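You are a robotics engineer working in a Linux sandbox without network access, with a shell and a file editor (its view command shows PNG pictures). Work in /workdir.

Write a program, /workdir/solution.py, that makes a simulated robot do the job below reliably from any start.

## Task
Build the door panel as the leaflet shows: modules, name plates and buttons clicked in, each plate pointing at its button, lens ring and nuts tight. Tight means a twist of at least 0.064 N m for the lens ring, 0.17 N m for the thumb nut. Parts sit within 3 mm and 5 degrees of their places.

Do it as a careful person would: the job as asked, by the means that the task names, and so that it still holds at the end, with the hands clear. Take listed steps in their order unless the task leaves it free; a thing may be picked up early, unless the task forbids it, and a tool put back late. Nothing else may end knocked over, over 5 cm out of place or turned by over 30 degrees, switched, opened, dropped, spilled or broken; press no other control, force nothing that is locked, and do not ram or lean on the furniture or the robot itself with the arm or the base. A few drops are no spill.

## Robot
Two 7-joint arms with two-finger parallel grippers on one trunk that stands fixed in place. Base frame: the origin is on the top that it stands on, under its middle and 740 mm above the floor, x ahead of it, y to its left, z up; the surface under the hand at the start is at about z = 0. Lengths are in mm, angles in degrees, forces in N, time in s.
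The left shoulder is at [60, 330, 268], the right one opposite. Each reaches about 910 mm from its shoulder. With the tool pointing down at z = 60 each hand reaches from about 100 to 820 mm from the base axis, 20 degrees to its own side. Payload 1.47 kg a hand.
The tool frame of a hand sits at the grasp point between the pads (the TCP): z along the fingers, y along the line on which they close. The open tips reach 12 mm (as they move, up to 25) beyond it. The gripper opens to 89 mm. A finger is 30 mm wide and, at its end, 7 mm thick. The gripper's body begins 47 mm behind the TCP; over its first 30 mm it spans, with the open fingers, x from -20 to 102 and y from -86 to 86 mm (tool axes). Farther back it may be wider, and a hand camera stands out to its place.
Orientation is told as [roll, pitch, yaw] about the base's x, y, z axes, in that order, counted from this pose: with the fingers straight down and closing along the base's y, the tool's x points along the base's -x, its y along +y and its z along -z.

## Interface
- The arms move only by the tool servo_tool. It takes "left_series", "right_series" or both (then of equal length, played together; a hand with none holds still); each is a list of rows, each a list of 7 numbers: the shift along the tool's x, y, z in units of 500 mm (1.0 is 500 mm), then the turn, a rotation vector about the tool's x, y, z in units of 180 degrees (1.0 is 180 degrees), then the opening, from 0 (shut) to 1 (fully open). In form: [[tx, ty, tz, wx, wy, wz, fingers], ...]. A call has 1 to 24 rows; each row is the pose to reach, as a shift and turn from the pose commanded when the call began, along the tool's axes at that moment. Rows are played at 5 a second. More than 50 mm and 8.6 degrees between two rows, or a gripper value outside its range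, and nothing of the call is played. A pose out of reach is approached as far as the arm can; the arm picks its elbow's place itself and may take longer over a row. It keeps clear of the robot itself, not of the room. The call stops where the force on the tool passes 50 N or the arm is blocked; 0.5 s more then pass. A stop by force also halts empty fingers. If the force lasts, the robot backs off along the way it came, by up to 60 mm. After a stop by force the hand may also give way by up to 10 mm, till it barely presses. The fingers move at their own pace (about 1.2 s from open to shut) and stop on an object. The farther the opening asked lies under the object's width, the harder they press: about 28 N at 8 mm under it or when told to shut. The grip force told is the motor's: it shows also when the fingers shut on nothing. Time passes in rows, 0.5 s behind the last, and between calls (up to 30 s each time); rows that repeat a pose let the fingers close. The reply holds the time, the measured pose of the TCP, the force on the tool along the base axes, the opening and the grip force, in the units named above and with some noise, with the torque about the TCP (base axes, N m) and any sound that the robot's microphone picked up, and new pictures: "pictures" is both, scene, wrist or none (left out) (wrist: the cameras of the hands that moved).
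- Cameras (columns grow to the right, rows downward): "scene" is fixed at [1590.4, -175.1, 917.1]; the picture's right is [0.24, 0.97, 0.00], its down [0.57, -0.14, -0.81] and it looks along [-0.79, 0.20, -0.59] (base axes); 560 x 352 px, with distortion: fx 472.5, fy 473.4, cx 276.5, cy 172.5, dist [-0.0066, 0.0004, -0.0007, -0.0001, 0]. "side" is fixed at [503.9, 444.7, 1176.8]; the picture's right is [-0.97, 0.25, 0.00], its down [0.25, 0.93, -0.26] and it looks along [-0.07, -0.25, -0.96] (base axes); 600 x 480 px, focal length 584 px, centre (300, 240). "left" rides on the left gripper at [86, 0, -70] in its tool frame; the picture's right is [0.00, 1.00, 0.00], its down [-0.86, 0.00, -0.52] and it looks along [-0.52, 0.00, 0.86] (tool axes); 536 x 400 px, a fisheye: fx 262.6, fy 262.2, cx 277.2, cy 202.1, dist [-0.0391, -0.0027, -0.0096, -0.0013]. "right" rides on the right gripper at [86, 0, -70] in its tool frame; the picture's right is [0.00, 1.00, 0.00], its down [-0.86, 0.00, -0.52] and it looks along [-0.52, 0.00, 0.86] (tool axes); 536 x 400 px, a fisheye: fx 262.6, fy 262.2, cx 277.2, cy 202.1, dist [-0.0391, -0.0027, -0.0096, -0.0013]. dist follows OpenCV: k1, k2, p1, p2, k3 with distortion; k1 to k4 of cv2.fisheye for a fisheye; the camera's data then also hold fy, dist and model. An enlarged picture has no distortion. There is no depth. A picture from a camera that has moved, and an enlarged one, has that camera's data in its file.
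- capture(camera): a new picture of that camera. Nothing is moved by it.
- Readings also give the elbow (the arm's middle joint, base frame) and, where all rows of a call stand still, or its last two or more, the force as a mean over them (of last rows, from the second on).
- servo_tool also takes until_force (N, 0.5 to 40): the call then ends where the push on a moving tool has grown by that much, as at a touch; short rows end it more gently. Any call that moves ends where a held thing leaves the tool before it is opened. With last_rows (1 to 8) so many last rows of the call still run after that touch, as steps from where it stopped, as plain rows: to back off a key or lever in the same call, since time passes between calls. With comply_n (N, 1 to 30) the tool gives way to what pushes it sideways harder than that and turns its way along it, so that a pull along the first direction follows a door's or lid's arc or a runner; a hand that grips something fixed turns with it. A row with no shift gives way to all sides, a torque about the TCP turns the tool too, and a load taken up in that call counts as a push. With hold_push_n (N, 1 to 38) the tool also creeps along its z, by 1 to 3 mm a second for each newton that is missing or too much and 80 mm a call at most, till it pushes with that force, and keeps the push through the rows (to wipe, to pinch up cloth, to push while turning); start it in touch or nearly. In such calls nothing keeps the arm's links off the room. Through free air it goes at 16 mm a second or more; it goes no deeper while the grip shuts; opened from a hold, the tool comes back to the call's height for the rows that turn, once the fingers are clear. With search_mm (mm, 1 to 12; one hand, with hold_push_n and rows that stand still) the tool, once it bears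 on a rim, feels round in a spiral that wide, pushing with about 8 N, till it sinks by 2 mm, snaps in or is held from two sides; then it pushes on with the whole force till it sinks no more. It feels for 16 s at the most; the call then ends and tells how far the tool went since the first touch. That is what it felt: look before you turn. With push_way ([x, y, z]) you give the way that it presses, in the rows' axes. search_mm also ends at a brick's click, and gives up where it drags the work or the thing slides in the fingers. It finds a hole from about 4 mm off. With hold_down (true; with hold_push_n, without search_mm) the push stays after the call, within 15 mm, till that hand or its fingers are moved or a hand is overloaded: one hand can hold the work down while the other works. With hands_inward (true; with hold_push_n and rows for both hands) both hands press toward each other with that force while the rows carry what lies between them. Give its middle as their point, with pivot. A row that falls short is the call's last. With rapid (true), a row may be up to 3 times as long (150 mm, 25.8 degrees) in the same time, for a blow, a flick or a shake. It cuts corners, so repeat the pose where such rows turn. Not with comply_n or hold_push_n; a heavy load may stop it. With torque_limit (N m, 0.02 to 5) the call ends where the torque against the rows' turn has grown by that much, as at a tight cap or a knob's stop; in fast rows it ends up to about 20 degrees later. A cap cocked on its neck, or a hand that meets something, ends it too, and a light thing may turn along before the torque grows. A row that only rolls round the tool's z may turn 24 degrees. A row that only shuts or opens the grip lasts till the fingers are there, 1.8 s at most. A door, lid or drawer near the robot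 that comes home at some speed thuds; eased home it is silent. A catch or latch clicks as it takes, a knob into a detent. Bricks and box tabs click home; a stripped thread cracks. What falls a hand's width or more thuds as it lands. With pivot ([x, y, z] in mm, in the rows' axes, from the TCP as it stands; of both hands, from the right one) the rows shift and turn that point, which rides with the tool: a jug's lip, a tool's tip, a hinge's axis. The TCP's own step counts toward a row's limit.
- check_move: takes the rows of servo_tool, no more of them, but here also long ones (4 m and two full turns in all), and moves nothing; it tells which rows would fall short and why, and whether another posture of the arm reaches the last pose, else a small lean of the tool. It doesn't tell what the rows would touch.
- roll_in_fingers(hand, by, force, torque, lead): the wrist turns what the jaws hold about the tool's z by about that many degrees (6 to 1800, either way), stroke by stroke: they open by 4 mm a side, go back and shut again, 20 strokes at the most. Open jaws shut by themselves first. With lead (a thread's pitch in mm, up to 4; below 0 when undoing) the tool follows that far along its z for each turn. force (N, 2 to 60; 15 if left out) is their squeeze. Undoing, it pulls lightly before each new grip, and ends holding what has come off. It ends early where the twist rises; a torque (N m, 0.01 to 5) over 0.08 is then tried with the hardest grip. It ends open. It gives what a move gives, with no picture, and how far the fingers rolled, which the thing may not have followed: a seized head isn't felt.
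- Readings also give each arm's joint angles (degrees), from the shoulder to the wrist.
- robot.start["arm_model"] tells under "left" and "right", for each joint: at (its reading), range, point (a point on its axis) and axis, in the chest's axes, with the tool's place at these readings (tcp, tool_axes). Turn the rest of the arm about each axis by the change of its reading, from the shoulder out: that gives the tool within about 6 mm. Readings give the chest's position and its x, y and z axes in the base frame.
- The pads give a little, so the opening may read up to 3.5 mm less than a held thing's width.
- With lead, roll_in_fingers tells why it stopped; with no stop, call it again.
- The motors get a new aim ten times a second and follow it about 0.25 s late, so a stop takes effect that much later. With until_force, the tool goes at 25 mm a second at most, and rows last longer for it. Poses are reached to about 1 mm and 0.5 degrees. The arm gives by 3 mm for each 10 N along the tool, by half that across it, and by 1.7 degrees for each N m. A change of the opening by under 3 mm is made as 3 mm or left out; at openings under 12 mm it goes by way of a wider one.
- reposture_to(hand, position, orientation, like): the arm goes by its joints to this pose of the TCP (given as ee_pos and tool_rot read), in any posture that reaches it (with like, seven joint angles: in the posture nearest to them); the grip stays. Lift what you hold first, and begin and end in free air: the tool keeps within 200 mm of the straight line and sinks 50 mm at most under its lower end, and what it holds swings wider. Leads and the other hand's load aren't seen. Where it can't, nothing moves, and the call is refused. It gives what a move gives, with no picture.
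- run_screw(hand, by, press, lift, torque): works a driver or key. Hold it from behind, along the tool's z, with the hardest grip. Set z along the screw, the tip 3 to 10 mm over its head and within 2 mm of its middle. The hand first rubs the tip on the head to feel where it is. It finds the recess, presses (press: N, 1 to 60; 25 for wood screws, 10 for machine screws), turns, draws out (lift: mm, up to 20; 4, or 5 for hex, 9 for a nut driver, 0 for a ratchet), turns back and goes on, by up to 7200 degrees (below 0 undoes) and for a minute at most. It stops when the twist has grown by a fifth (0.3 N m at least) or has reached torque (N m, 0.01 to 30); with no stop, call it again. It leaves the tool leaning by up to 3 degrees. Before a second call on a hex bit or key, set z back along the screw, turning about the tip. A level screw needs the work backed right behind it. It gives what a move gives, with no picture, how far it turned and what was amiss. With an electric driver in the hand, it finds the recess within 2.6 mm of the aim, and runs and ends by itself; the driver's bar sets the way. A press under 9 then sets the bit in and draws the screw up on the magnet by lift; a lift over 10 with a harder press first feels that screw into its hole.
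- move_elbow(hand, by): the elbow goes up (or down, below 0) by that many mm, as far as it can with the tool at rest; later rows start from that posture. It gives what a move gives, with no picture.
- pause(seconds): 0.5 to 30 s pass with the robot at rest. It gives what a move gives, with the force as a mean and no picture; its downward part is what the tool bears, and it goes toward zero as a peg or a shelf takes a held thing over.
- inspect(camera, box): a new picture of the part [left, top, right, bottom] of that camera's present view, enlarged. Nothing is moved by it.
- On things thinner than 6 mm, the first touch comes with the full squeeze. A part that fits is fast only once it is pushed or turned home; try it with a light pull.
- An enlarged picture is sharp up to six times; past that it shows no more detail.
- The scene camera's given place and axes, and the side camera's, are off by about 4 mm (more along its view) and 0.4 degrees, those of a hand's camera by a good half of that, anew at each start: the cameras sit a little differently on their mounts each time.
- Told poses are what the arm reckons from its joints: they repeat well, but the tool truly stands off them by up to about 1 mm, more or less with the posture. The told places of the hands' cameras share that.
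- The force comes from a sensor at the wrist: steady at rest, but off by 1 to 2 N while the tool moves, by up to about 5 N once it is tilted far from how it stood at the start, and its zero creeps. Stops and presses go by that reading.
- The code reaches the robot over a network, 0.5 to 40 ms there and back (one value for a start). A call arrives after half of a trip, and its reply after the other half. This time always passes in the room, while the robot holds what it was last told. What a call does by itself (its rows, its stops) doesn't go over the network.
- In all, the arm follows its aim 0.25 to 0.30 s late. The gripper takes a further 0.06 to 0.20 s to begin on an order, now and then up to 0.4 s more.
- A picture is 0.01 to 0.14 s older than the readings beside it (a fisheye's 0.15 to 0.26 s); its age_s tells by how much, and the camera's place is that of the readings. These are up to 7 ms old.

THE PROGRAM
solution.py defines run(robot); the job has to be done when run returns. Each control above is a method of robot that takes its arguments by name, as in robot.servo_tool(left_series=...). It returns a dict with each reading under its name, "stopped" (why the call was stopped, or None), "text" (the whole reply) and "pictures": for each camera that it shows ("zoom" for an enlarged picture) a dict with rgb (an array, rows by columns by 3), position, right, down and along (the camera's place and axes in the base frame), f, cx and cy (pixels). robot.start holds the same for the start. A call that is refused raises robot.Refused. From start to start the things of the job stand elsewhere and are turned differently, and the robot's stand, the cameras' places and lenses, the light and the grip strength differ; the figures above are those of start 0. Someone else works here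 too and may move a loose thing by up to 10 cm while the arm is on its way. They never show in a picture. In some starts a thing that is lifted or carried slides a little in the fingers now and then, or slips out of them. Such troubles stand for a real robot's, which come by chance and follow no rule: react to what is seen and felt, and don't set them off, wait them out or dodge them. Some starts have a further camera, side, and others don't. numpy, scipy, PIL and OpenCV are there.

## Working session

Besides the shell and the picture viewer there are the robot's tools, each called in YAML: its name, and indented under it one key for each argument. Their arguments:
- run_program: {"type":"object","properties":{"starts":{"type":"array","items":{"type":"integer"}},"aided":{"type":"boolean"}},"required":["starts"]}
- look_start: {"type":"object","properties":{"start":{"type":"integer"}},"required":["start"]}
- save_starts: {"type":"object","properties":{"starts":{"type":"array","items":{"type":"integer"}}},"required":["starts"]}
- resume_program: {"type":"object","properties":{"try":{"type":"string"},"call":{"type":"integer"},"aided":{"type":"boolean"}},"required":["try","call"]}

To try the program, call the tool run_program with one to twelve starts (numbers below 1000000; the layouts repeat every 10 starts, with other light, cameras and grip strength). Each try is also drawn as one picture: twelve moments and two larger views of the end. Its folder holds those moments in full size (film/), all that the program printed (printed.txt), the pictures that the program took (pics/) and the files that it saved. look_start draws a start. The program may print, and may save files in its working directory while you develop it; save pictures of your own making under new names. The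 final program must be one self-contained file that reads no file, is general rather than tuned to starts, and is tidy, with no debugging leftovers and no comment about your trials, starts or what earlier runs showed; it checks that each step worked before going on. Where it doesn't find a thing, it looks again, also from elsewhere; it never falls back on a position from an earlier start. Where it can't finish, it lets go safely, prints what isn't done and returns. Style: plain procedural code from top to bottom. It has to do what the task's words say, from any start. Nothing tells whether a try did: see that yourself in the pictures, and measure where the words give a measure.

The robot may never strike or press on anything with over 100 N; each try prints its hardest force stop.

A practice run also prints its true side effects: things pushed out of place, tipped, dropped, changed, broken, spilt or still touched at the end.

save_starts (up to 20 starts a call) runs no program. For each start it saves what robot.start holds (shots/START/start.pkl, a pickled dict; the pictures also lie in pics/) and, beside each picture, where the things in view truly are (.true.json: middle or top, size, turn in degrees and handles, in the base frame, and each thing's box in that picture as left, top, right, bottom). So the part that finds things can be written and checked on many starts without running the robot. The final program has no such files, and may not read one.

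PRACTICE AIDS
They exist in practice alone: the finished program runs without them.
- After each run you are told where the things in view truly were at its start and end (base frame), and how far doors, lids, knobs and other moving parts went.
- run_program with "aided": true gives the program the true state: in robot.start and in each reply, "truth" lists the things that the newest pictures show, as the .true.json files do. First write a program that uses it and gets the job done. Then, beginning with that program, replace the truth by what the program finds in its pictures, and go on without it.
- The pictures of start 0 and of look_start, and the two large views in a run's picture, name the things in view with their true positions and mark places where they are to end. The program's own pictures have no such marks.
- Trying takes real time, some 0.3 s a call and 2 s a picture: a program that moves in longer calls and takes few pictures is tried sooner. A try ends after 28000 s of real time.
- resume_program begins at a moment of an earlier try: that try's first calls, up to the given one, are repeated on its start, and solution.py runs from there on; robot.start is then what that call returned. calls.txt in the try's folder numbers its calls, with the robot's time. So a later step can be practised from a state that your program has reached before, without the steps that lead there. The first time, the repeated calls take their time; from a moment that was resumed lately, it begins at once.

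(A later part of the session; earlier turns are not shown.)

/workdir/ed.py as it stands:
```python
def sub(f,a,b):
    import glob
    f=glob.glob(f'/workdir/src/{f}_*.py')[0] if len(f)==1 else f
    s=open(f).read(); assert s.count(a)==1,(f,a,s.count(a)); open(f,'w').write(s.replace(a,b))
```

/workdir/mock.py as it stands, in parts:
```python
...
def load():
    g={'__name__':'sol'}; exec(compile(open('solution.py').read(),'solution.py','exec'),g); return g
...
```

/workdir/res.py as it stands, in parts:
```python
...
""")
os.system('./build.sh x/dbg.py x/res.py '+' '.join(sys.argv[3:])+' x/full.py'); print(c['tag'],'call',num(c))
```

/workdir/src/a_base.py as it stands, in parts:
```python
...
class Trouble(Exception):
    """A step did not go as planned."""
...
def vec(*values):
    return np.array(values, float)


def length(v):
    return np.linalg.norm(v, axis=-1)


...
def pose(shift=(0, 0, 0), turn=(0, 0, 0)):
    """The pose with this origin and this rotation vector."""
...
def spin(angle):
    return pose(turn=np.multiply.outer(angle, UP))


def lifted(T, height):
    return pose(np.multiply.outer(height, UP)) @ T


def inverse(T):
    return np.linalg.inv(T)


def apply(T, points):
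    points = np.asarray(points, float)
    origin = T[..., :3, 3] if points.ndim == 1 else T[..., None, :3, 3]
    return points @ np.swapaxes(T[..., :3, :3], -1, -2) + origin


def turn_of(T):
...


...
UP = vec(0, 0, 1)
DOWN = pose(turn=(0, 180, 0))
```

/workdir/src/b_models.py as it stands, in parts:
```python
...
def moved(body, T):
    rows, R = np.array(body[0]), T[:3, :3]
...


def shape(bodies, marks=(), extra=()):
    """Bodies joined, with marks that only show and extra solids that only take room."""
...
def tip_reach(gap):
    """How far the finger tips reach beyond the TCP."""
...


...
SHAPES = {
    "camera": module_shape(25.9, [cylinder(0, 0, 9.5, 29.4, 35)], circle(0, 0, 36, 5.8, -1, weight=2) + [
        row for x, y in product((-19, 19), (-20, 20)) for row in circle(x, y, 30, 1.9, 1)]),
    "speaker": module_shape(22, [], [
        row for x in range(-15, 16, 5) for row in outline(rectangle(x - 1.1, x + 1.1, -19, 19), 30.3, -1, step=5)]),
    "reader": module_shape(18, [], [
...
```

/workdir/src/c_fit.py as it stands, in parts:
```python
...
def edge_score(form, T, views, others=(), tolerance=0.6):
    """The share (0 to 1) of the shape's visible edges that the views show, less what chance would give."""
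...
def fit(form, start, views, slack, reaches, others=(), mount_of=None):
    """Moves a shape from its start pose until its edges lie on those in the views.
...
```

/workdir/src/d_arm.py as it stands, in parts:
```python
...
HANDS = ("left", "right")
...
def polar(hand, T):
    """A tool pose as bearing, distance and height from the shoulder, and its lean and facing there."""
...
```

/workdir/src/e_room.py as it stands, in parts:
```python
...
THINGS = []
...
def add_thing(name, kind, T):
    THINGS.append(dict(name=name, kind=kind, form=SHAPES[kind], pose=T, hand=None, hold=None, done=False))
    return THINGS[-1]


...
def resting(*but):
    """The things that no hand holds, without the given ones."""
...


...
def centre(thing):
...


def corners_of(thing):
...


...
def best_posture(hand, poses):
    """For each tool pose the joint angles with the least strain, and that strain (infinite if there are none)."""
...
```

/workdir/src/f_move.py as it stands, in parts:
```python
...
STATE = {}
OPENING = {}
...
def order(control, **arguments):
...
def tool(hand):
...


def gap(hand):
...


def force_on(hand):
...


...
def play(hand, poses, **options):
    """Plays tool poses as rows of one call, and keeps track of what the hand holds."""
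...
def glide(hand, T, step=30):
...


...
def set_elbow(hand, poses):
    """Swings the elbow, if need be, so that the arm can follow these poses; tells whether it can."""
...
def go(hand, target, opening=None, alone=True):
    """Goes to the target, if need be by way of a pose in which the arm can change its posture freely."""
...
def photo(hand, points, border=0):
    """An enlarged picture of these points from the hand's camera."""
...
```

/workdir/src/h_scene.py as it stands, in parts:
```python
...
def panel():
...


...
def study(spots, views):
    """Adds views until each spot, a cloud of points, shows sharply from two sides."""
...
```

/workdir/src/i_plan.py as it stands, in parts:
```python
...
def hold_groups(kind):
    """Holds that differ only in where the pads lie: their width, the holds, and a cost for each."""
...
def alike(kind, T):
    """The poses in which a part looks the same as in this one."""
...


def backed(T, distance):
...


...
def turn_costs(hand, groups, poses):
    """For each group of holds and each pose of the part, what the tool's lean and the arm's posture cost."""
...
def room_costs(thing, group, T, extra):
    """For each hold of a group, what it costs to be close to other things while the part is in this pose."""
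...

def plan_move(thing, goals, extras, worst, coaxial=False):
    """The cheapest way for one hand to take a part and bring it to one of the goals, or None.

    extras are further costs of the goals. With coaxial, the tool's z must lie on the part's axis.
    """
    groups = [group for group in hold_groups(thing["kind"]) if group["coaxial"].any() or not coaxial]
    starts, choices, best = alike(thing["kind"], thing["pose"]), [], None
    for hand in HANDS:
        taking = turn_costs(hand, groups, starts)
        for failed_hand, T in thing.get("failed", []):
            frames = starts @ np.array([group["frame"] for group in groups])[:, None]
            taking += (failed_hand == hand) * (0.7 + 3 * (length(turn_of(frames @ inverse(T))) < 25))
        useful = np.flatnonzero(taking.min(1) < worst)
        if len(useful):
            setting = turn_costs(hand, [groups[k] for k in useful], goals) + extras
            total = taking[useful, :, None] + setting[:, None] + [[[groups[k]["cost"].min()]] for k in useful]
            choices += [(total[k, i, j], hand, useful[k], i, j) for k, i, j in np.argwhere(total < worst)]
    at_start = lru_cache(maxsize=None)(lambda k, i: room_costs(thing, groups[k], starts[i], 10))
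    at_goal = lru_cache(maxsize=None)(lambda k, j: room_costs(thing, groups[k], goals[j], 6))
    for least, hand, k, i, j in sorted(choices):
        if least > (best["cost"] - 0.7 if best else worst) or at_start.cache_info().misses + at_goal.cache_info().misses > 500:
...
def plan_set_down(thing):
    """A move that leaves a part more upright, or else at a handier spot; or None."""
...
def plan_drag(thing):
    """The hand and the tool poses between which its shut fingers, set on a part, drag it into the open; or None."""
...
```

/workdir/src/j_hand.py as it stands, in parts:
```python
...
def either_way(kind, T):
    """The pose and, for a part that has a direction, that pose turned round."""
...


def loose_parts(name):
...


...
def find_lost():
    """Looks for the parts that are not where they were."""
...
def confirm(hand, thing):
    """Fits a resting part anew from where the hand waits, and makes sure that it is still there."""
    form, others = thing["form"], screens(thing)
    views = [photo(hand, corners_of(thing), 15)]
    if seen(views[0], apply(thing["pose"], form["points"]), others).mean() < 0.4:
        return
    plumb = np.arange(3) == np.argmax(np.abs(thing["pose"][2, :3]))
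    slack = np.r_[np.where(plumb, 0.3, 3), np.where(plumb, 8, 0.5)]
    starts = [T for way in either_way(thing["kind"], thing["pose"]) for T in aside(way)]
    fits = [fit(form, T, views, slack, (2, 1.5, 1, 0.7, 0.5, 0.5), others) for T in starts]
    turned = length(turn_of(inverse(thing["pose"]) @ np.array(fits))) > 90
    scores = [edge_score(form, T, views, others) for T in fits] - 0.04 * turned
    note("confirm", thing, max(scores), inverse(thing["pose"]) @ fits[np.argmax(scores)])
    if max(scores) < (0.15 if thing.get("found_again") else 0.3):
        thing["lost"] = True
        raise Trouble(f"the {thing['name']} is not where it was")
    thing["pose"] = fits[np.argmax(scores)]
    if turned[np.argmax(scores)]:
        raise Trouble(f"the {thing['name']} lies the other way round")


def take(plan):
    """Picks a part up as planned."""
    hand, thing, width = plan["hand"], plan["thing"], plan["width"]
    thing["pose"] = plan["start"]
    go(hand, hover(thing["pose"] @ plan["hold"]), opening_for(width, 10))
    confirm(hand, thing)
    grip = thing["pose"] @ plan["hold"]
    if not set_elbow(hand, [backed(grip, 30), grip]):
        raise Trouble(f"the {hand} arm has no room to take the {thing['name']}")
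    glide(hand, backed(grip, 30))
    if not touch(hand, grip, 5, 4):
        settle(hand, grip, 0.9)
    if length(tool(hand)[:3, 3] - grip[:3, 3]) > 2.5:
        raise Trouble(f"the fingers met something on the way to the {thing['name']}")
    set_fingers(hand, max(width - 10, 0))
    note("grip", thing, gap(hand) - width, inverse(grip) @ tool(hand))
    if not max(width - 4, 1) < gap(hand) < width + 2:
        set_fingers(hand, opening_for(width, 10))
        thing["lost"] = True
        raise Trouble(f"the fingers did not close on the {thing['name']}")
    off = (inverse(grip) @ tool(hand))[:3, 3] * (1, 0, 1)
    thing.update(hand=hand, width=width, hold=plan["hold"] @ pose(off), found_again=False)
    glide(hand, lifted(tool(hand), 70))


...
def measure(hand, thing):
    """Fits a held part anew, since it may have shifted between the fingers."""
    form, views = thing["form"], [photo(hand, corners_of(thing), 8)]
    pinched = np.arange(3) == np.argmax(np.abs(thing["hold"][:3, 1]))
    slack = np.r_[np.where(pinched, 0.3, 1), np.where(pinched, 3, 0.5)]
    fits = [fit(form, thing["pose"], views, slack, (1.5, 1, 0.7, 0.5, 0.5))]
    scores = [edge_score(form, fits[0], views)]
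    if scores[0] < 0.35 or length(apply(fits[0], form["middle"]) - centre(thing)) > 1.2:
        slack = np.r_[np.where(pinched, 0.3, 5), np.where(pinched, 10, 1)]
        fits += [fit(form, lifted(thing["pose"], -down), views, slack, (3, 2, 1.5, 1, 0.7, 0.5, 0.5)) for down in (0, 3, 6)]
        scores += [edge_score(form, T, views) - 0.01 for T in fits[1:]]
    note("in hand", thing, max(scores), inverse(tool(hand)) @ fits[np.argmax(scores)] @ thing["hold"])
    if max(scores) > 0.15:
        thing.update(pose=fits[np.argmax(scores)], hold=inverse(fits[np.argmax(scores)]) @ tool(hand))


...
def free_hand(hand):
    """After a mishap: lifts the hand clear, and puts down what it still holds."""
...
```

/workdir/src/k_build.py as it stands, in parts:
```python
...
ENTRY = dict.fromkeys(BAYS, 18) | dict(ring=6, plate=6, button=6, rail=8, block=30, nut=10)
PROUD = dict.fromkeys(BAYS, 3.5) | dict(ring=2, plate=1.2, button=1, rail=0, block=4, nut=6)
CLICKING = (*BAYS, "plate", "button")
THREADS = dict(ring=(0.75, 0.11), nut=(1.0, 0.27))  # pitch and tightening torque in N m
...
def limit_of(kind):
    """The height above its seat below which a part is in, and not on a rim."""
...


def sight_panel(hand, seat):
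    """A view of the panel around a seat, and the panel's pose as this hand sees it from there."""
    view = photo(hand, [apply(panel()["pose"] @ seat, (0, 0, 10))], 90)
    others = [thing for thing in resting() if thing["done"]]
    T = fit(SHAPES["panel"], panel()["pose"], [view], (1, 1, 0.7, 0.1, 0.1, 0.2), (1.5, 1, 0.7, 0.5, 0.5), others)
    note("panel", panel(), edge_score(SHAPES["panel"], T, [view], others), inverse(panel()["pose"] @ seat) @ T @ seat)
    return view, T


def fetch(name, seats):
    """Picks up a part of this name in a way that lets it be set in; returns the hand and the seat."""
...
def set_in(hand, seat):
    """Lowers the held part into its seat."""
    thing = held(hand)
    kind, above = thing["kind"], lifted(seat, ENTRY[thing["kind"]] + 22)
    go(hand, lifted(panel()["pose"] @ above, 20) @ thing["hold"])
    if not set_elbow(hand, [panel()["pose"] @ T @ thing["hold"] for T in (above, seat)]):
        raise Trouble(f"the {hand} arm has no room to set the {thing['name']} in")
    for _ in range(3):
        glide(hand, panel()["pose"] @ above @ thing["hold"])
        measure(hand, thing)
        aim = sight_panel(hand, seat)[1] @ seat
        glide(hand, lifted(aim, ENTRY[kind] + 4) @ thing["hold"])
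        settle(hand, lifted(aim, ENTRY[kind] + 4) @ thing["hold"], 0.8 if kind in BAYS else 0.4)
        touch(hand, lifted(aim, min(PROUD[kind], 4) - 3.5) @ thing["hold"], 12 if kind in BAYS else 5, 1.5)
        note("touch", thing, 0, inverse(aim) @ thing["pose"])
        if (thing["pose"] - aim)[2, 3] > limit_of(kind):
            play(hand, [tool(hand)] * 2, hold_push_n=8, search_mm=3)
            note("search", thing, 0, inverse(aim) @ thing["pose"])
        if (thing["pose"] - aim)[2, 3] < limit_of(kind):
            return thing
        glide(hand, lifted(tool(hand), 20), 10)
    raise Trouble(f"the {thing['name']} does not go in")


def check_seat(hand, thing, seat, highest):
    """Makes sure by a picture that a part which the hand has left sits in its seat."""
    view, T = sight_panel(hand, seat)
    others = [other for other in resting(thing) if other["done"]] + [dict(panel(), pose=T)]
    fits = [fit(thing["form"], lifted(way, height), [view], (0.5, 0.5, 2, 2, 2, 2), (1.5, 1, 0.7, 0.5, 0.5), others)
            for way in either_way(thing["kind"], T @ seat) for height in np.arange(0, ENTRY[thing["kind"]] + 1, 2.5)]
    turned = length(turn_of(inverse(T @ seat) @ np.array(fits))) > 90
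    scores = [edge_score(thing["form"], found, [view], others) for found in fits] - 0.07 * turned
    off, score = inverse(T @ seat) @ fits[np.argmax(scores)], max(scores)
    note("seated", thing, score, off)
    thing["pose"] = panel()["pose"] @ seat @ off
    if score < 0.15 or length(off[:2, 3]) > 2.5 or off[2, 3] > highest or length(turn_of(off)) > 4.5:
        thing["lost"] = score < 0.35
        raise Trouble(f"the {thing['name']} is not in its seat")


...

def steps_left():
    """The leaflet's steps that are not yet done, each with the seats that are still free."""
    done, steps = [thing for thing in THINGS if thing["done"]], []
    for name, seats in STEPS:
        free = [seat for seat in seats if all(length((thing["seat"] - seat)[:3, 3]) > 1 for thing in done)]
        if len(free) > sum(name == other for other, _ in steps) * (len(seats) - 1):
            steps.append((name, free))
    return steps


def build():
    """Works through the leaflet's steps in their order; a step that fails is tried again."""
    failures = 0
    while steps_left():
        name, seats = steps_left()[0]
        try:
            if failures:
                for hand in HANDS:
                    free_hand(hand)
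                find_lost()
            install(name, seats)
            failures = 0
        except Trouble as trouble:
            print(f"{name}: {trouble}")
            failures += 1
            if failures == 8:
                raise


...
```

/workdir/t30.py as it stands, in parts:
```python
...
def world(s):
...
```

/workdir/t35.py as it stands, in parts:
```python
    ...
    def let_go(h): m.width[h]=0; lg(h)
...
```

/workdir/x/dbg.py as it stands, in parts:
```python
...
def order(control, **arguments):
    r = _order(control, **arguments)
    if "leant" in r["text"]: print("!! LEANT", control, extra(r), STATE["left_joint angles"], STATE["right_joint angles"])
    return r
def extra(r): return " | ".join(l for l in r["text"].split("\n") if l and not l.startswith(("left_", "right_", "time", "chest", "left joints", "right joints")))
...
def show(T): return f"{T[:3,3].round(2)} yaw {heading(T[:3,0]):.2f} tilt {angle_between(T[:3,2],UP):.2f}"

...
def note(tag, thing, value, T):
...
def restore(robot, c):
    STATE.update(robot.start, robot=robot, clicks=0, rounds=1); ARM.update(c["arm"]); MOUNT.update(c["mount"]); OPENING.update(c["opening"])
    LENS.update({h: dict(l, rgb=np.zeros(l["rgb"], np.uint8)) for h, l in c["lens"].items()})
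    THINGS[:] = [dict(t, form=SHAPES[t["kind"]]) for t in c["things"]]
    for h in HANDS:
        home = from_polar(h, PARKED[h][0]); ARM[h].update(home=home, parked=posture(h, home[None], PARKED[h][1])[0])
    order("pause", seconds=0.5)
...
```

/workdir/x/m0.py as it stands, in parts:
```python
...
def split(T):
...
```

View /workdir/start0/pics/000_scene.png

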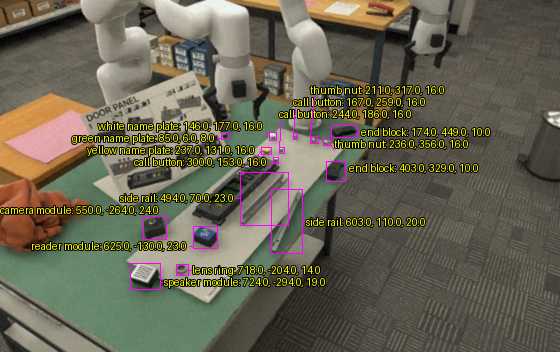

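```bash
cd /workdir && grep -h -A3 -E "^nut t=" runs/029_start7*/printed.txt | grep -v refused | cut -c1-200 | head -5; grep -h " search " runs/029_start7*/printed.txt runs/02[5-8]*/printed.txt | cut -c1-230 | head -40
```

```text
nut t=974 real=1259 right c0.1 w23 tip[-0.   0.   4.6] A[ 75 664  38   0   0  40] B[  59  505   92    0    0 -104]
   990 confirm 0.49 d[-0.1  0.6 -0. ] r[-0.  0. -0.] 
   995 grip -0.10 d[ 0.1 -0.1 -0.3] r[0.2 0.1 0.1] 
   1003 in hand 0.47 d[-0.2 -0.  -0.2] r[-0.   0.1  0. ] 
--
   404 search 0.00 d[ 0.5 -0.3  0.6] r[ 0.1  1.2 -0.9] since the first touch: [0.0, 0.5, -0.9] | row 2 : it sank and bears again, or is held from two sides F[0.7, -0.5, 0.7]
   620 search 0.00 d[-0.   1.3  1.2] r[-1.  -0.5  0. ] since the first touch: [-1.5, -1.4, -3.1] | row 2 : it sank and bears again, or is held from two sides F[1.4, 1.3, 1.0]
   663 search 0.00 d[-0.7  1.   1.3] r[-2.1 -0.7 -0.4] since the first touch: [-0.9, -1.8, -2.8] | row 2 : it sank and bears again, or is held from two sides F[0.4, -0.5, 1.9]
   704 search 0.00 d[-0.4  0.7  1.2] r[-1.  -0.3  1.3] since the first touch: [-0.7, -1.5, -3.1] | row 2 : it sank and bears again, or is held from two sides F[0.4, 0.2, 0.9]
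   747 search 0.00 d[2.3 0.5 0.5] r[0.1 1.7 0.1] since the first touch: [-1.5, -2.3, -4.1] | row 2 : it sank and bears again, or is held from two sides F[0.3, -0.5, 1.9]
   794 search 0.00 d[0.8 0.3 0.5] r[-1.6  2.1 -0.3] since the first touch: [-0.7, -2.2, -4.2] | row 2 : it sank and bears again, or is held from two sides F[0.1, -0.3, 1.6]
   970 search 0.00 d[0.9 0.6 1.7] r[-0.3  0.7 -0.6] since the first touch: [1.5, 0.2, -11.4] | row 2 : it sank and bears again, or is held from two sides F[0.7, -0.6, 1.3]
   436 search 0.00 d[1.1 0.9 1.5] r[-1.  -0.   0.2] since the first touch: [-1.1, -0.5, -0.6] |  row 2 : it sank and bears again, or is held from two sides F[0.7, 0.1, -0.3]
   539 search 0.00 d[-1.1  1.   1.8] r[-0.8 -0.6  0.8] since the first touch: [-0.3, -1.5, 0.2] |  row 2 : it sank and bears again, or is held from two sides F[0.6, -1.2, 1.1]
   604 search 0.00 d[-0.5  1.6  0.8] r[-1.1 -0.4  1.1] since the first touch: [-1.2, -2.2, -4.2] |  row 2 : it sank and bears again, or is held from two sides F[0.8, 0.5, 0.5]
   647 search 0.00 d[1.6 0.2 0.2] r[ 0.   0.8 -0.1] since the first touch: [-1.2, -1.6, -4.4] |  row 2 : it sank and bears again, or is held from two sides F[0.6, 0.0, 1.6]
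   693 search 0.00 d[ 0.8 -0.2 -1.1] r[-0.9  2.   0.5] since the first touch: [-1.4, -1.7, -6.1] | heard: snap |  row 2 : it sank and bears again, or is held from two sides F[0.9, 0.8, 0.5]
   734 search 0.00 d[ 1.2  0.6 -0.3] r[-0.4  1.  -0.2] since the first touch: [-0.9, -1.8, -4.3] |  row 2 : it sank and bears again, or is held from two sides F[1.0, 1.1, 0.9]
   743 search 0.00 d[-0.2  1.4  1.1] r[ 0.7  0.1 -0.5] since the first touch: [-0.3, 0.0, -3.0] | row 2 : it sank and bears again, or is held from two sides F[-0.2, -0.6, 1.3]
   780 search 0.00 d[-0.5  1.3  0.5] r[-0.4 -0.6  1.1] since the first touch: [-0.6, -1.8, -3.9] | row 2 : it sank and bears again, or is held from two sides F[0.1, 0.8, 0.9]
   875 search 0.00 d[ 0.8  0.4 -0.4] r[-0.5  0.2  0.2] since the first touch: [-1.1, -1.7, -5.1] | row 2 : it sank and bears again, or is held from two sides F[-0.5, 0.0, 0.4]
   920 search 0.00 d[0.9 0.7 0.5] r[-0.5  1.5  0.3] since the first touch: [-0.8, -1.7, -3.7] | row 2 : it sank and bears again, or is held from two sides F[0.1, 1.1, -0.3]
   359 search 0.00 d[-0.2 -0.   6. ] r[-0.7 -0.3  1.2] since the first touch: [0.1, -0.4, -5.5] | row 2 : it sank and bears again, or is held from two sides F[-1.1, 0.3, 0.1]
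   543 search 0.00 d[-0.6  0.4  0.9] r[-0.7  1.  -4.5] since the first touch: [-0.5, -0.1, -1.7] |  row 2 : it sank and bears again, or is held from two sides F[0.5, 0.7, -0.4]
   654 search 0.00 d[-0.4  1.5  1.2] r[-0.  -0.2 -0.3] since the first touch: [-0.7, -1.4, -3.5] |  row 2 : it sank and bears again, or is held from two sides F[0.4, 0.5, 0.6]
   692 search 0.00 d[-0.6  0.8  1.2] r[-0.9 -0.3  1.2] since the first touch: [-0.8, -0.9, -3.0] |  row 2 : it sank and bears again, or is held from two sides F[0.9, 0.2, 0.4]
   766 search 0.00 d[0.8 0.4 0. ] r[-0.1  1.   0.3] since the first touch: [-0.8, -1.7, -4.8] |  row 2 : it sank and bears again, or is held from two sides F[0.0, 0.6, -0.5]
   851 search 0.00 d[ 1.5  0.4 -1.2] r[0.1 0.2 0.1] since the first touch: [-0.7, -1.8, -6.3] | heard: snap |  row 2 : it sank and bears again, or is held from two sides F[0.0, 0.4, -0.6]
   956 search 0.00 d[ 2.2 -0.5  0.5] r[0.  0.2 0.2] since the first touch: [0.5, -1.8, -12.0] |  row 2 : it sank and bears again, or is held from two sides F[0.0, -0.2, 0.5]
   416 search 0.00 d[-0.5  0.6  2.1] r[ 0.  -0.6  0.4] the right tool went since the first touch: [-0.7, -1.3, -3.6] | hardest press of base, trunk or arm so far: 41 N | row 2 : it sank F[-0.7, -0.2, 0.7]
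   515 search 0.00 d[-1.   1.7  1. ] r[-0.3 -0.2  0.6] the right tool went since the first touch: [-0.4, -2.2, -3.5] | hardest press of base, trunk or arm so far: 41 N | row 2 : it sank F[0.3, 0.3, 1.3]
   624 search 0.00 d[0.9 0.4 0.3] r[ 0.1  1.8 -0.3] the right tool went since the first touch: [-1.2, -1.5, -4.3] | hardest press of base, trunk or arm so far: 41 N | row 2 : it sank F[-0.1, 0.1, 2.7]
   672 search 0.00 d[1.3 0.5 0.2] r[-1.   2.2  0.3] the right tool went since the first touch: [-1.0, -2.2, -4.0] | hardest press of base, trunk or arm so far: 41 N | row 2 : it sank F[-0.6, 0.1, 3.2]
   722 search 0.00 d[1.  0.7 0.3] r[-0.5  1.2  0.4] the right tool went since the first touch: [-0.9, -1.6, -4.1] | hardest press of base, trunk or arm so far: 41 N | row 2 : it sank F[0.3, 1.2, 1.6]
   763 search 0.00 d[ 2.2 -0.1  0.6] r[ 0.1 -0.7  0.1] the left tool went since the first touch: [0.5, -1.0, -8.2] | hardest press of base, trunk or arm so far: 41 N | row 2 : it sank a F[0.2, -0.3, 1.9]
   810 search 0.00 d[-0.5  0.7 -0.6] r[-1.9  0.4  0.8] the right tool went since the first touch: [-1.2, -1.4, -1.0] | hardest press of base, trunk or arm so far: 41 N F[3.1, -2.5, 6.9]
   868 search 0.00 d[0.7 0.3 0.9] r[-0.3  0.7 -0.2] the left tool went since the first touch: [0.7, -0.1, -10.3] | hardest press of base, trunk or arm so far: 41 N | row 2 : it sank  F[0.2, -1.6, 1.9]
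   538 search 0.00 d[-0.2  1.1  1. ] r[-0.7 -0.4  0.8] since the first touch: [-0.7, -1.5, -3.0] |  row 2 : it sank and bears again, or is held from two sides F[0.5, 0.9, 0.9]
   661 search 0.00 d[0.5 1.7 1.3] r[-0.7  1.1  0.3] since the first touch: [-2.7, -0.2, -3.5] | row 2 : it sank and bears again, or is held from two sides F[0.8, 0.4, 1.2]
   709 search 0.00 d[0.2 0.  0.2] r[-1.7 -0.1 -0.1] since the first touch: [-0.7, -0.8, -4.3] | heard: snap | row 2 : it sank and bears again, or is held from two sides F[0.5, -0.2, -0.6]
   737 search 0.00 d[0.  1.2 1.4] r[-1.  -1.6 -0.4] since the first touch: [-0.7, -2.1, -3.6] | row 2 : it sank and bears again, or is held from two sides F[0.3, 0.9, -0.6]
   281 search 0.00 d[0.4 0.7 5.2] r[-0.5 -0.5  0.6] since the first touch: [-0.8, -0.6, -9.6] | row 2 : it sank and bears again, or is held from two sides F[0.2, 0.3, 0.3]
   519 search 0.00 d[-0.4  1.2  1.2] r[-0.4 -0.1 -0.3] since the first touch: [-1.1, -1.2, -3.1] |  row 2 : it sank and bears again, or is held from two sides F[0.9, 0.9, 0.0]
   557 search 0.00 d[-0.4  0.8  1.3] r[-0.3 -0.5 -0.1] since the first touch: [-0.2, -1.1, -3.0] |  row 2 : it sank and bears again, or is held from two sides F[0.4, -0.7, 0.8]
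   596 search 0.00 d[-0.4  1.1  0.8] r[-0.3 -1.7 -0.9] since the first touch: [0.3, -2.1, -3.3] |  row 2 : it sank and bears again, or is held from two sides F[0.0, 0.0, 1.1]
```

```bash
cd /workdir && for s in 71 72 73 74; do echo == $s; awk '/^nut t=/{p=1} p' runs/029_start$s/printed.txt | grep -v refused | grep -E "in hand|touch|search|roll|^nut" | cut -c1-190 | head -22; done
```

```text
== 71
nut t=974 real=1259 right c0.1 w23 tip[-0.   0.   4.6] A[ 75 664  38   0   0  40] B[  59  505   92    0    0 -104]
   1003 in hand 0.47 d[-0.2 -0.  -0.2] r[-0.   0.1  0. ] 
   1009 touch 0.00 d[0.3 0.1 6.1] r[-0.2 -0.  -0.1] row 7 : TOUCH F[0.9, 0.9, -2.1]
   1070 roll 0.00 d[-0.3 -1.1 -2.1] r[ -0.1   0.4 -60.3] fingers rolled: 960.0 | strokes: 6 F[0.6, -0.7, 0.2]
   1131 roll 0.00 d[-0.2 -0.3 -4.5] r[  0.8   0.5 -50.9] fingers rolled: 890.0 | strokes: 6 F[0.3, -0.8, -0.1]
   1167 roll 0.00 d[ 0.2  0.  -5.7] r[ 0.9 -0.2  2.7] fingers rolled: 321.0 | strokes: 4 | stopped: TIGHT F[0.6, 0.0, -0.1]
   1181 roll 0.00 d[ 0.7  0.1 -6.1] r[ 0.9 -0.  -1.1] fingers rolled: 40.0 | strokes: 2 | stopped: TIGHT F[0.7, -0.3, 0.4]
nut t=1184 real=1521 left c10.4 w23 tip[-6.1  0.   3.2] A[ 27 215  35 -46  -4 -71] B[-15 313  38 -42 -16 111]
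   1217 in hand 0.32 d[ 0.3 -0.   0.2] r[ 0.  -0.3 -0. ] 
nut t=1224 real=1553 right c0.1 w23 tip[-0.   0.   4.6] A[ 61 631  38   0   0  34] B[ 26 519  92   0   0 109]
   1250 in hand 0.45 d[-0.  -0.  -0.1] r[-0. -0.  0.] 
   1255 touch 0.00 d[ 0.5 -0.4  5.9] r[ 0.5 -0.1 -0. ] row 7 : TOUCH F[1.8, 0.2, -2.0]
   1320 roll 0.00 d[ 0.1 -0.6 -2.2] r[-1.  -0.2 89.7] fingers rolled: 1170.0 | strokes: 7 F[0.6, -1.0, -0.1]
   1381 roll 0.00 d[ 0.  -0.6 -6.3] r[-1.   0.6 89.2] fingers rolled: 900.0 | strokes: 6 F[0.3, -0.9, 0.1]
   1413 roll 0.00 d[ 0.1 -0.1 -6.8] r[   0.5   -0.9 -151.7] fingers rolled: 114.0 | strokes: 4 | stopped: TIGHT F[0.6, -0.9, -0.1]
   1420 roll 0.00 d[-0.3 -0.9 -7. ] r[ -0.9   0.6 148. ] fingers rolled: 60.0 | strokes: 1 F[0.5, -0.8, -0.1]
   1435 roll 0.00 d[ 0.3 -0.4 -7.5] r[ -0.9   0.7 156.5] fingers rolled: 46.0 | strokes: 2 | stopped: TIGHT F[0.5, -0.7, -0.3]
   1447 roll 0.00 d[ 0.1 -0.4 -7.7] r[ -0.8   0.9 152. ] fingers rolled: 1.0 | strokes: 2 | stopped: TIGHT F[0.5, -0.8, -0.1]
== 72
nut t=934 real=1234 right c1.2 w23 tip[-0.   0.   4.6] A[ 78 669  38   0   0 -83] B[  59  505   92    0    0 -104]
   962 in hand 0.47 d[-0.  -0.  -0.1] r[-0.  -0.1  0. ] 
   968 touch 0.00 d[1.3 0.1 5.6] r[ 0.2 -0.1 -0. ]  row 7 : TOUCH F[0.9, -0.4, -0.4]
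   1028 roll 0.00 d[-2.1  0.6 -2.5] r[  0.1   0.1 -50.1]  fingers rolled: 950.0 | strokes: 6 F[1.0, -0.6, -0.5]
   1088 roll 0.00 d[-1.8 -0.1 -5. ] r[ -0.   -0.2 -50.7]  fingers rolled: 900.0 | strokes: 6 F[1.0, -0.3, -0.9]
   1125 roll 0.00 d[-1.8 -0.4 -6.4] r[-0.1 -0.3 11.8]  fingers rolled: 314.0 | strokes: 4 | stopped: TIGHT F[0.8, -0.6, -1.1]
   1133 roll 0.00 d[-1.5 -0.3 -6.3] r[ -0.2  -0.4 -48. ]  fingers rolled: 60.0 | strokes: 1 F[0.7, -0.4, -0.9]
   1168 roll 0.00 d[-1.6 -0.5 -6.5] r[-0.5  0.1 97.6]  fingers rolled: 192.0 | strokes: 4 | stopped: TIGHT F[0.8, -0.6, -0.9]
   1179 roll 0.00 d[-1.6 -0.7 -6.6] r[-0.5  0.4 96.4]  fingers rolled: 1.0 | strokes: 2 | stopped: TIGHT F[0.8, -0.6, -1.0]
nut t=1182 real=1557 left c2.4 w23 tip[-0.   0.   9.1] A[  -3  333   35    0    2 -102] B[ -43  635   97    0    0 -102]
   1207 in hand 0.35 d[-1.4 -0.   2.1] r[0.  0.8 0. ] 
   1213 touch 0.00 d[ 0.7 -0.6  7.5] r[-0.2  0.3  0.4]  row 8 : TOUCH F[0.8, -0.7, 0.2]
   1232 roll 0.00 d[-1.5  2.7 -2.3] r[ -1.4  -0.6 119.8]  fingers rolled: 60.0 | strokes: 1 | stopped: the grip shut on nothing F[0.8, -0.9, -0.9]
   1234 roll 0.00 d[-1.5  2.7 -2.3] r[ -1.4  -0.6 119.8]  fingers rolled: 0.0 | strokes: 0 | stopped: the jaws are shut, and hold nothing F[0.7, -0.8, -0.9]
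   1236 roll 0.00 d[-1.5  2.7 -2.3] r[ -1.4  -0.6 119.8]  fingers rolled: 0.0 | strokes: 0 | stopped: the jaws are shut, and hold nothing F[0.9, -0.8, -0.9]
   1238 roll 0.00 d[-1.5  2.7 -2.3] r[ -1.4  -0.6 119.8]  fingers rolled: 0.0 | strokes: 0 | stopped: the jaws are shut, and hold nothing F[0.7, -1.0, -0.8]
   1240 roll 0.00 d[-1.5  2.7 -2.3] r[ -1.4  -0.6 119.8]  fingers rolled: 0.0 | strokes: 0 | stopped: the jaws are shut, and hold nothing F[0.8, -0.8, -0.7]
   1242 roll 0.00 d[-1.5  2.7 -2.3] r[ -1.4  -0.6 119.8]  fingers rolled: 0.0 | strokes: 0 | stopped: the jaws are shut, and hold nothing F[0.7, -0.9, -0.8]
   1244 roll 0.00 d[-1.5  2.7 -2.3] r[ -1.4  -0.6 119.8]  fingers rolled: 0.0 | strokes: 0 | stopped: the jaws are shut, and hold nothing F[0.7, -0.9, -0.8]
nut: the nut does not get tight
nut t=1246 real=1613 right c0.1 w23 tip[-0.   0.   4.6] A[ 26 519  96   0   0 -91] B[ 26 519  92   0   0 109]
nut: the nut is not where it was
== 73
nut t=1075 real=1362 right c0.1 w23 tip[-0.   0.   4.6] A[ 75 605  38   0   0  80] B[  60  456   92    0    0 -105]
nut: the fingers met something on the way to the nut
nut t=1096 real=1377 right c0.8 w23 tip[-0.   0.   4.6] A[  75  604   38    0    0 -100] B[  60  456   92    0    0 -105]
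   1113 in hand 0.47 d[-0.2 -0.  -0.2] r[-0.   0.1  0. ] 
   1119 touch 0.00 d[0.2 0.  6.1] r[-0.2  0.2 -0.2] row 7 : TOUCH F[0.4, 1.5, -2.7]
   1179 roll 0.00 d[-0.3  0.  -3. ] r[ -0.1   0.4 -50. ] fingers rolled: 950.0 | strokes: 6 F[-0.3, 0.2, -0.9]
   1240 roll 0.00 d[ 0.  -0.1 -5.6] r[  0.3   0.1 -50. ] fingers rolled: 900.0 | strokes: 6 F[-0.1, -0.3, -1.0]
   1275 roll 0.00 d[-0.4  0.1 -6.5] r[ 0.6  0.  49.2] fingers rolled: 308.0 | strokes: 4 | stopped: TIGHT F[-0.1, -0.4, -0.9]
   1287 roll 0.00 d[-0.3  0.  -6.6] r[ 0.4 -0.1 46.1] fingers rolled: 0.0 | strokes: 2 | stopped: TIGHT F[-0.2, -0.5, -1.0]
nut t=1290 real=1631 right c2.7 w23 tip[12.3  0.  12.5] A[  79  700   36   16  -11 -124] B[ 63 582  43 -28 -11 112]
nut: the nut slipped out of the fingers
nut: no hand can take the nut
nut: no hand can take the nut
nut: no hand can take the nut
nut: no hand can take the nut
nut: no hand can take the nut
nut: no hand can take the nut
nut: no hand can take the nut
== 74
```

```bash
cd /workdir && python3 - <<'EOF'
from ed import sub
sub('k','''def sight_panel(hand, seat):
    """A view of the panel around a seat, and the panel's pose as this hand sees it from there."""
    view = photo(hand, [apply(panel()["pose"] @ seat, (0, 0, 10))], 90)
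    others = [thing for thing in resting() if thing["done"]]
    T = fit(SHAPES["panel"], panel()["pose"], [view], (1, 1, 0.7, 0.1, 0.1, 0.2), (1.5, 1, 0.7, 0.5, 0.5), others)
    note("panel", panel(), edge_score(SHAPES["panel"], T, [view], others), inverse(panel()["pose"] @ seat) @ T @ seat)
    return view, T
''','''def seat_view(hand, seat):
    return photo(hand, [apply(panel()["pose"] @ seat, (0, 0, 10))], 90)


def panel_seen(views, cover):
    """The panel's pose as these views show it, with the parts that are in; a further part covers some of it."""
    form = shape([moved((thing["form"]["edges"], thing["form"]["solids"]), thing.get("seat", pose()))
                  for thing in THINGS if thing["done"] or thing is panel()])
    T = fit(form, panel()["pose"], views, (1.5, 1.5, 0.7, 0.1, 0.1, 0.2), (3, 2, 1.5, 1, 0.7, 0.5), [cover])
    note("panel", panel(), edge_score(form, T, views, [cover]), inverse(cover["pose"]) @ T @ inverse(panel()["pose"]) @ cover["pose"])
    return T if edge_score(form, T, views, [cover]) > 0.2 else panel()["pose"]
''')
sub('k','aim = sight_panel(hand, seat)[1] @ seat','aim = panel_seen([seat_view(hand, seat)], thing) @ seat')
sub('k','''        if (thing["pose"] - aim)[2, 3] > limit_of(kind):
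''','''        if (thing["pose"] - aim)[2, 3] > limit_of(kind) - 1.2:
''')
s=open('src/k_build.py').read()
a=s.index('def check_seat'); b=s.index('def steps_left')
s=s[:a]+'''def sits(thing, seat, views, highest):
    """Whether the views show a part in its seat, at most this much too high."""
    T = panel_seen(views, thing)
    others = [other for other in resting(thing) if other["done"]] + [dict(panel(), pose=T)]
    fits = [fit(thing["form"], lifted(way, height), views, (0.5, 0.5, 2, 2, 2, 2), (1.5, 1, 0.7, 0.5, 0.5), others)
            for way in either_way(thing["kind"], T @ seat) for height in np.arange(0, ENTRY[thing["kind"]] + 1, 2.5)]
    turned = length(turn_of(inverse(T @ seat) @ np.array(fits))) > 90
    scores = [edge_score(thing["form"], found, views, others) for found in fits] - 0.07 * turned / len(views)
    off, score = inverse(T @ seat) @ fits[np.argmax(scores)], max(scores)
    note("seated", thing, score, off)
    good = score > 0.15 and length(off[:2, 3]) < 2.5 and off[2, 3] < highest and length(turn_of(off)) < 4.5
    thing.update(pose=panel()["pose"] @ seat @ off, lost=not good and score < 0.35)
    return good


def check_seat(hand, thing, seat, highest):
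    if not sits(thing, seat, [seat_view(hand, seat)], highest):
        raise Trouble(f"the {thing['name']} does not seem to be in its seat")


def left_in_seat(name, seats):
    """A part that an earlier attempt has left in one of the seats, as seen from two sides, and that seat."""
    for thing, seat in product(loose_parts(name), seats):
        T, views = panel()["pose"] @ seat, []
        if length((thing["pose"] - T)[:2, 3]) < 10:
            thing["pose"] = lifted(T, PROUD[thing["kind"]])
            points = corners_of(thing)
            study([points * (1, 1, 0) + (points[:, 2].max() + 1) * UP], views)
            if views and sits(thing, seat, views, limit_of(thing["kind"]) + 1):
                return thing, seat
    return None, None


def press(thing, seat):
    """Presses a part home with the finger tips, until it clicks."""
    opening, top = (24, 29.4) if thing["kind"] == "camera" else (0, thing["form"]["corners"][:, 2].max())
    tools = panel()["pose"] @ seat @ spin(np.arange(0, 360, 30)) @ pose((0, 0, top + tip_reach(opening))) @ DOWN
    costs = [best_posture(hand, tools)[1] + np.abs(polar(hand, tools)[:, 5] - polar(hand, tool(hand))[5]) / 90
             + length((tool(hand) - tools[0])[:3, 3]) / 100 + reluctance(thing, hand, tools) for hand in HANDS]
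    which, k = np.unravel_index(np.argmin(costs), np.shape(costs))
    hand, home = HANDS[which], tools[k]
    thing["tried"].append((hand, home))
    go(hand, lifted(home, 50), opening)
    check_seat(hand, thing, seat, limit_of(thing["kind"]) + 1)
    set_elbow(hand, [home])
    glide(hand, lifted(home, 3 + (inverse(panel()["pose"] @ seat) @ thing["pose"])[2, 3]))
    free = force_on(hand)
    for _ in range(20):
        push = force_on(hand) - free
        if push[2] > (12 if STATE["clicks"] else 48) or (tool(hand) - home)[2, 3] < -5:
            break
        step = vec(push[0] / 7, push[1] / 7, -3 if push[2] < 38 else -1.5)  # the arm is springy
        if play(hand, [pose(step) @ tool(hand)] * 2)["stopped"]:
            break
        note("press", thing, STATE["clicks"], inverse(home) @ tool(hand))
    glide(hand, lifted(tool(hand), 50), 15)
    if not STATE["clicks"]:
        raise Trouble(f"the {thing['name']} did not click in")


def screw(hand, thing):
    """Turns the held ring or nut until it is tight."""
    lead, torque = THREADS[thing["kind"]]
    thing["hand"], stops = None, 0
    for _ in range(8):
        reply = order("roll_in_fingers", hand=hand, by=60 if stops else 1800, torque=torque, lead=lead)
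        note("roll", thing, 0, inverse(thing["pose"]) @ tool(hand) @ inverse(thing["hold"]))
        stops = stops + 1 if "rose to the torque" in reply["text"] else 0
        if stops == 2 or gap(hand) < thing["width"] / 2:
            break
    OPENING[hand] = gap(hand)
    glide(hand, backed(tool(hand), 30), 15)
    if stops < 2:
        raise Trouble(f"the {thing['name']} does not get tight")


def install(name, seats):
    """Fetches a part, sets it in and makes it fast."""
    kind = name.split()[-1]
    thing, seat = left_in_seat(name, seats)
    if not thing:
        find_lost()
        hand, seat = fetch(name, seats)
        STATE["clicks"] = 0
        thing = set_in(hand, seat)
        if kind not in THREADS:
            let_go(hand)
    elif kind in THREADS:
        plan = plan_move(thing, alike(kind, thing["pose"]), 0, 14, True)
        if not plan:
            raise Trouble(f"no hand can turn the {name}")
        hand = take(plan, 0)
    else:
        hand = None
    if kind in THREADS:
        screw(hand, thing)
    if kind in CLICKING and not STATE["clicks"]:
        press(thing, seat)
    elif hand:
        glide(hand, lifted(tool(hand), 30))
        check_seat(hand, thing, seat, 2.5)
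    elif (thing["pose"] - panel()["pose"] @ seat)[2, 3] > 2.5:
        raise Trouble(f"the {name} stands too high")
    thing.update(done=True, seat=seat, pose=panel()["pose"] @ seat)


'''+s[b:]
open('src/k_build.py','w').write(s)
EOF
grep -n "failed" src/*.py | cut -c1-200; cat t30.py | head -40
```

```text
src/i_plan.py:91:        for failed_hand, T in thing.get("failed", []):
src/i_plan.py:93:            taking += (failed_hand == hand) * (0.7 + 3 * (length(turn_of(frames @ inverse(T))) < 25))
src/j_hand.py:34:            found.update(found_again=True, failed=thing.get("failed", []))
src/k_build.py:54:        plan["thing"].setdefault("failed", []).append((plan["hand"], plan["start"] @ plan["hold"]))
# offline planning through the whole job, from truth-like poses
from dev import *
import sys,time,os
VERB=os.environ.get('V')
np.set_printoptions(suppress=True,linewidth=200)
def world(s):
    L,g=lib(); S=pickle.load(open(f'shots/{s%10}/start.pkl','rb'))
    class R: pass
    R.start=S; g['begin'](R); lf,P=pickle.load(open('scene0.pkl','rb'))[30+s%10]
    L.add_thing('leaflet','leaflet',lf); L.add_thing('panel','panel',P); L.add_thing('mat','mat',P)
    known={31:'019',32:'020',34:'020',36:'020',37:'020',39:'020'}.get(30+s%10)
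    th=pickle.load(open(f'runs/{known}_start{30+s%10}/things.pkl','rb'))[0] if known else []
    for x in layout(s):
        name=KIND[x['name'].split()[0]]; kind=name.split()[-1]; form=L.SHAPES[kind]; c=np.array(x['centre'])
        T=L.pose(c)@L.spin(x['yaw'])@L.pose(-form['middle'])
        if x['tilt']>2:
            seen=[T for n,k,T in th if n==name and L.length(L.apply(T,form['middle'])-c)<4]
            if seen: T=seen[0]
            elif x['tilt']<45: T=L.propped(form,T)
            elif kind=='rail': T=L.pose(c)@L.spin(x['yaw'])@L.pose(turn=(-90,0,0))@L.pose(-form['middle'])
            elif kind=='plate': T=L.pose(c)@L.spin(x['yaw']-90)@L.pose(turn=(0,90,0))@L.pose(-form['middle'])
        T=L.lifted(T,-min(L.clearance(form,T[None],[t])[0] for t in L.things_of('table','mat')))
        L.add_thing(name,kind,T)
    return L,g
if __name__=='__main__':
  for s in map(int,sys.argv[1:]):
    L,g=world(s); P=L.panel()['pose']; pose,spin=L.pose,L.spin
    if s%10 in(5,8): L.THINGS[:]=[t for t in L.THINGS if t['kind']!='leaflet']
    steps=[(k,[pose((x,0,12))],3) for k,x in L.BAYS.items()]+[('ring',[pose((-101,0,42))],1)]+[(c+' plate',[pose((x,L.PLATE_Y,30))],1) for c,x in L.ROWS.items()]
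    two=lambda T:[T,spin(180)@T]
    steps+=[('button',[pose((x,L.BUTTON_Y,30))],1) for x in L.ROWS.values()]+[('rail',two(pose((0,35,30))),0)]*2+[('block',two(pose((144,0,30))),4)]*2+[('nut',two(pose((144,0,50))),0)]*2
    print('==',s); T00=time.time()
    for name,seats,rest in steps:
        kind=name.split()[-1]; t0=time.time()
        seats=[P@S for S in seats if not any(t['done'] and t['kind']==kind and L.length(t['pose'][:3,3]-(P@S)[:3,3])<3 for t in L.THINGS)]
        goals=np.concatenate([L.alike(kind,L.lifted(S,rest)) for S in seats])
        ths=[t for t in L.THINGS if t['name']==name and not t['done']]
        def say(tag,p):
            A,B=p['start']@p['hold'],p['goal']@p['hold']; h=p['hand']; tip=L.apply(p['hold'],(0,0,L.tip_reach(p['width'])))
            if VERB or tag or p['cost']>4 or abs(L.best_posture(h,A[None])[0][0,2])>90: print(f"{tag}{name:12} {h[0]} c{p['cost']:.1f} w{p['width']} tip{tip.round(1)} A{L.polar(h,A).round().astype(int)} q3 {L.best_posture(h,A[None])[0][0,2]:.0f} B{L.polar(h,B).round().astype(int)[3:]} {time.time()-t0:.1f}s")
```

```bash
cd /workdir && python3 - <<'EOF'
from ed import sub
s=open('src/k_build.py').read()
a=s.index('def screw'); b=s.index('def steps_left')
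s=s[:a]+'''def screw(thing, seat):
    """Turns a ring or nut until it is tight."""
    if not thing["hand"]:
        plan = plan_move(thing, thing["pose"][None], 0, 14, True)
        if not plan:
            raise Trouble(f"no hand can turn the {thing['name']}")
        take(plan, 0)
    (lead, torque), hand = THREADS[thing["kind"]], thing["hand"]
    thing["hand"], stops = None, 0
    for _ in range(8):
        reply = order("roll_in_fingers", hand=hand, by=60 if stops else 1800, torque=torque, lead=lead)
        note("roll", thing, 0, inverse(thing["pose"]) @ tool(hand) @ inverse(thing["hold"]))
        stops = stops + 1 if "rose to the torque" in reply["text"] else 0
        if stops == 2 or gap(hand) < thing["width"] / 2:
            break
    OPENING[hand] = gap(hand)
    glide(hand, backed(tool(hand), 30), 15)
    if stops < 2:
        raise Trouble(f"the {thing['name']} does not get tight")
    check_seat(hand, thing, seat, 2.5)


def bring(name, seats):
    """Fetches a part and sets it in; returns it and its seat. A part that is to be turned stays in the hand."""
    find_lost()
    hand, seat = fetch(name, seats)
    STATE["clicks"] = 0
    thing = set_in(hand, seat)
    thing["tried"] = []
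    if thing["kind"] not in THREADS:
        let_go(hand)
        if STATE["clicks"] or thing["kind"] not in CLICKING:
            check_seat(hand, thing, seat, 2.5)
    return thing, seat


def install(name, seats):
    """Brings a part into its seat and makes it fast."""
    thing, seat = left_in_seat(name, seats) or bring(name, seats)
    if thing["kind"] in THREADS:
        screw(thing, seat)
    elif thing["kind"] in CLICKING and not STATE["clicks"]:
        press(thing, seat)
    thing.update(done=True, seat=seat, pose=panel()["pose"] @ seat)


'''+s[b:]
open('src/k_build.py','w').write(s)
sub('k','''            if views and sits(thing, seat, views, limit_of(thing["kind"]) + 1):
                return thing, seat
    return None, None''','''            unfixed = thing["kind"] in THREADS or thing["kind"] in CLICKING and not STATE["clicks"]
            if views and sits(thing, seat, views, limit_of(thing["kind"]) + 1 if unfixed else 2.5):
                return thing, seat
    return None''')
sub('k','''def check_seat(hand, thing, seat, highest):
    if not''','''def check_seat(hand, thing, seat, highest):
    """Makes sure by a picture that a part which the hand has left sits in its seat."""
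    glide(hand, lifted(tool(hand), max(corners_of(thing)[:, 2].max() + 72 - tool(hand)[2, 3], 0)))
    if not''')
sub('k','''            if failures:
                for hand in HANDS:
                    free_hand(hand)
                find_lost()
            install''','''            for hand in HANDS if failures else ():
                free_hand(hand)
            install''')
sub('k','''plan["thing"].setdefault("failed", []).append(''','''plan["thing"]["tried"].append(''')
sub('j','failed=thing.get("failed", []))','tried=thing["tried"])')
sub('e','hold=None, done=False))','hold=None, done=False, tried=[]))')
sub('i','''        taking = turn_costs(hand, groups, starts)
        for failed_hand, T in thing.get("failed", []):
            frames = starts @ np.array([group["frame"] for group in groups])[:, None]
            taking += (failed_hand == hand) * (0.7 + 3 * (length(turn_of(frames @ inverse(T))) < 25))
''','''        frames = starts @ np.array([group["frame"] for group in groups])[:, None]
        taking = turn_costs(hand, groups, starts) + reluctance(thing, hand, frames)
''')
sub('i','''def plan_move(''','''def reluctance(thing, hand, tools):
    """What it costs to use a hand that has been tried on this part, and more so if it is turned the same way."""
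    return sum(0.7 + 3 * (length(turn_of(tools @ inverse(T))) < 25) for tried, T in thing["tried"] if tried == hand)


def plan_move(''')
sub('j','def take(plan):\n    """Picks a part up as planned."""','def take(plan, lift=70):\n    """Grips a part as planned, and lifts it."""')
sub('j','glide(hand, lifted(tool(hand), 70))','glide(hand, lifted(tool(hand), lift))')
sub('j','''    slack = np.r_[np.where(pinched, 0.3, 1), np.where(pinched, 3, 0.5)]
    fits''','''    plumb = np.arange(3) == np.argmax(np.abs(thing["pose"][2, :3]))
    slack = np.r_[np.where(pinched | plumb, 0.35, 1), np.where(pinched, 3, 0.5)]
    fits''')
sub('j','''np.where(pinched, 0.3, 5), np.where(pinched, 10, 1)]''','''np.where(pinched, 0.3, np.where(plumb, 5, 0.7)), np.where(pinched, 10, 1)]''')
s=open('x/dbg.py').read()
s=s.replace('''    if "leant" in r["text"]''','''    if r["stopped"] and "limit" in str(r["stopped"]): print("!! STOP", STATE["time"], control, {k: v for k, v in arguments.items() if "series" not in k}, extra(r)[:300], STATE["left_wrist_force"], STATE["right_wrist_force"])
    if "leant" in r["text"]''')
s=s.replace('THINGS[:] = [dict(t, form=SHAPES[t["kind"]]) for t in c["things"]]','THINGS[:] = [dict(dict(tried=[]), **t, form=SHAPES[t["kind"]]) for t in c["things"]]')
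open('x/dbg.py','w').write(s)
EOF
grep -h "limit" runs/029_start7*/printed.txt | cut -c1-250 | head; grep -n -i "limit\|stopped" runs/029_start74/calls.txt | head -5 | cut -c1-250; grep -n -i "limit" runs/029_start72/calls.txt | head -5 | cut -c1-250
```

```text
(no output)
```

```bash
cd /workdir && python3 - <<'EOF'
s=open('x/dbg.py').read()
s=s.replace('''if r["stopped"] and "limit" in str(r["stopped"]):''','''if r["stopped"] and not any(k in str(r["stopped"]) for k in ("as much as was asked", "left the tool", "it sank", "rose to the torque")):''')
open('x/dbg.py','w').write(s)
EOF
cat > t47.py <<'EOF'
# the stranded nut of 73
from t30 import *
import sys
L,g=world(3); th,M=pickle.load(open('runs/029_start73/things.pkl','rb'))
L.THINGS[:]=[]; P=[T for n,k,T in th if k=='panel'][0]
for n,k,T in th:
    t=L.add_thing(n,k,T)
nut=[t for t in L.THINGS if t['kind']=='nut' and L.centre(t)[2]<30][0]; print(show(L,nut['pose']),L.centre(nut))
for t in L.THINGS:
    if t['kind'] in L.PERIOD and t is not nut and t['kind']!='panel': t['done']=True
print([ (t['name'],t['pose'][:3,3].round()) for t in L.THINGS if t['kind']=='column'])
for h in L.HANDS:
    groups=L.hold_groups('nut'); starts=L.alike('nut',nut['pose']); c=L.turn_costs(h,groups,starts); print(h,np.isfinite(c).sum(),c.min())
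    best=[]
    for k,i in np.argwhere(np.isfinite(c)):
        r=L.room_costs(nut,groups[k],starts[i],10)+groups[k]['cost']
        if r.min()<np.inf: best.append((round(c[k,i]+r.min(),1),int(k),int(i),L.polar(h,starts[i]@groups[k]['holds'][np.argmin(r)]).round()))
    for b in sorted(best,key=lambda b:b[0])[:6]: print(b)
print(L.plan_set_down(nut), L.plan_drag(nut))
EOF
python3 t47.py
```

```text
[138.   317.61  16.  ] yaw 135.01 tilt 180.00 [137.99558494 317.60765139   8.00000032]
[('left arm', array([ 60., 330.,   0.])), ('right arm', array([  60., -330.,    0.]))]
left 13 3.151775542369329
right 16 1.0000000210744993
(np.float64(5.2), 10, 7, array([ 82., 653.,  32.,  30.,   1., -87.]))
(np.float64(6.6), 15, 17, array([ 82., 649.,  32.,  43., -13.,  73.]))
None None
```

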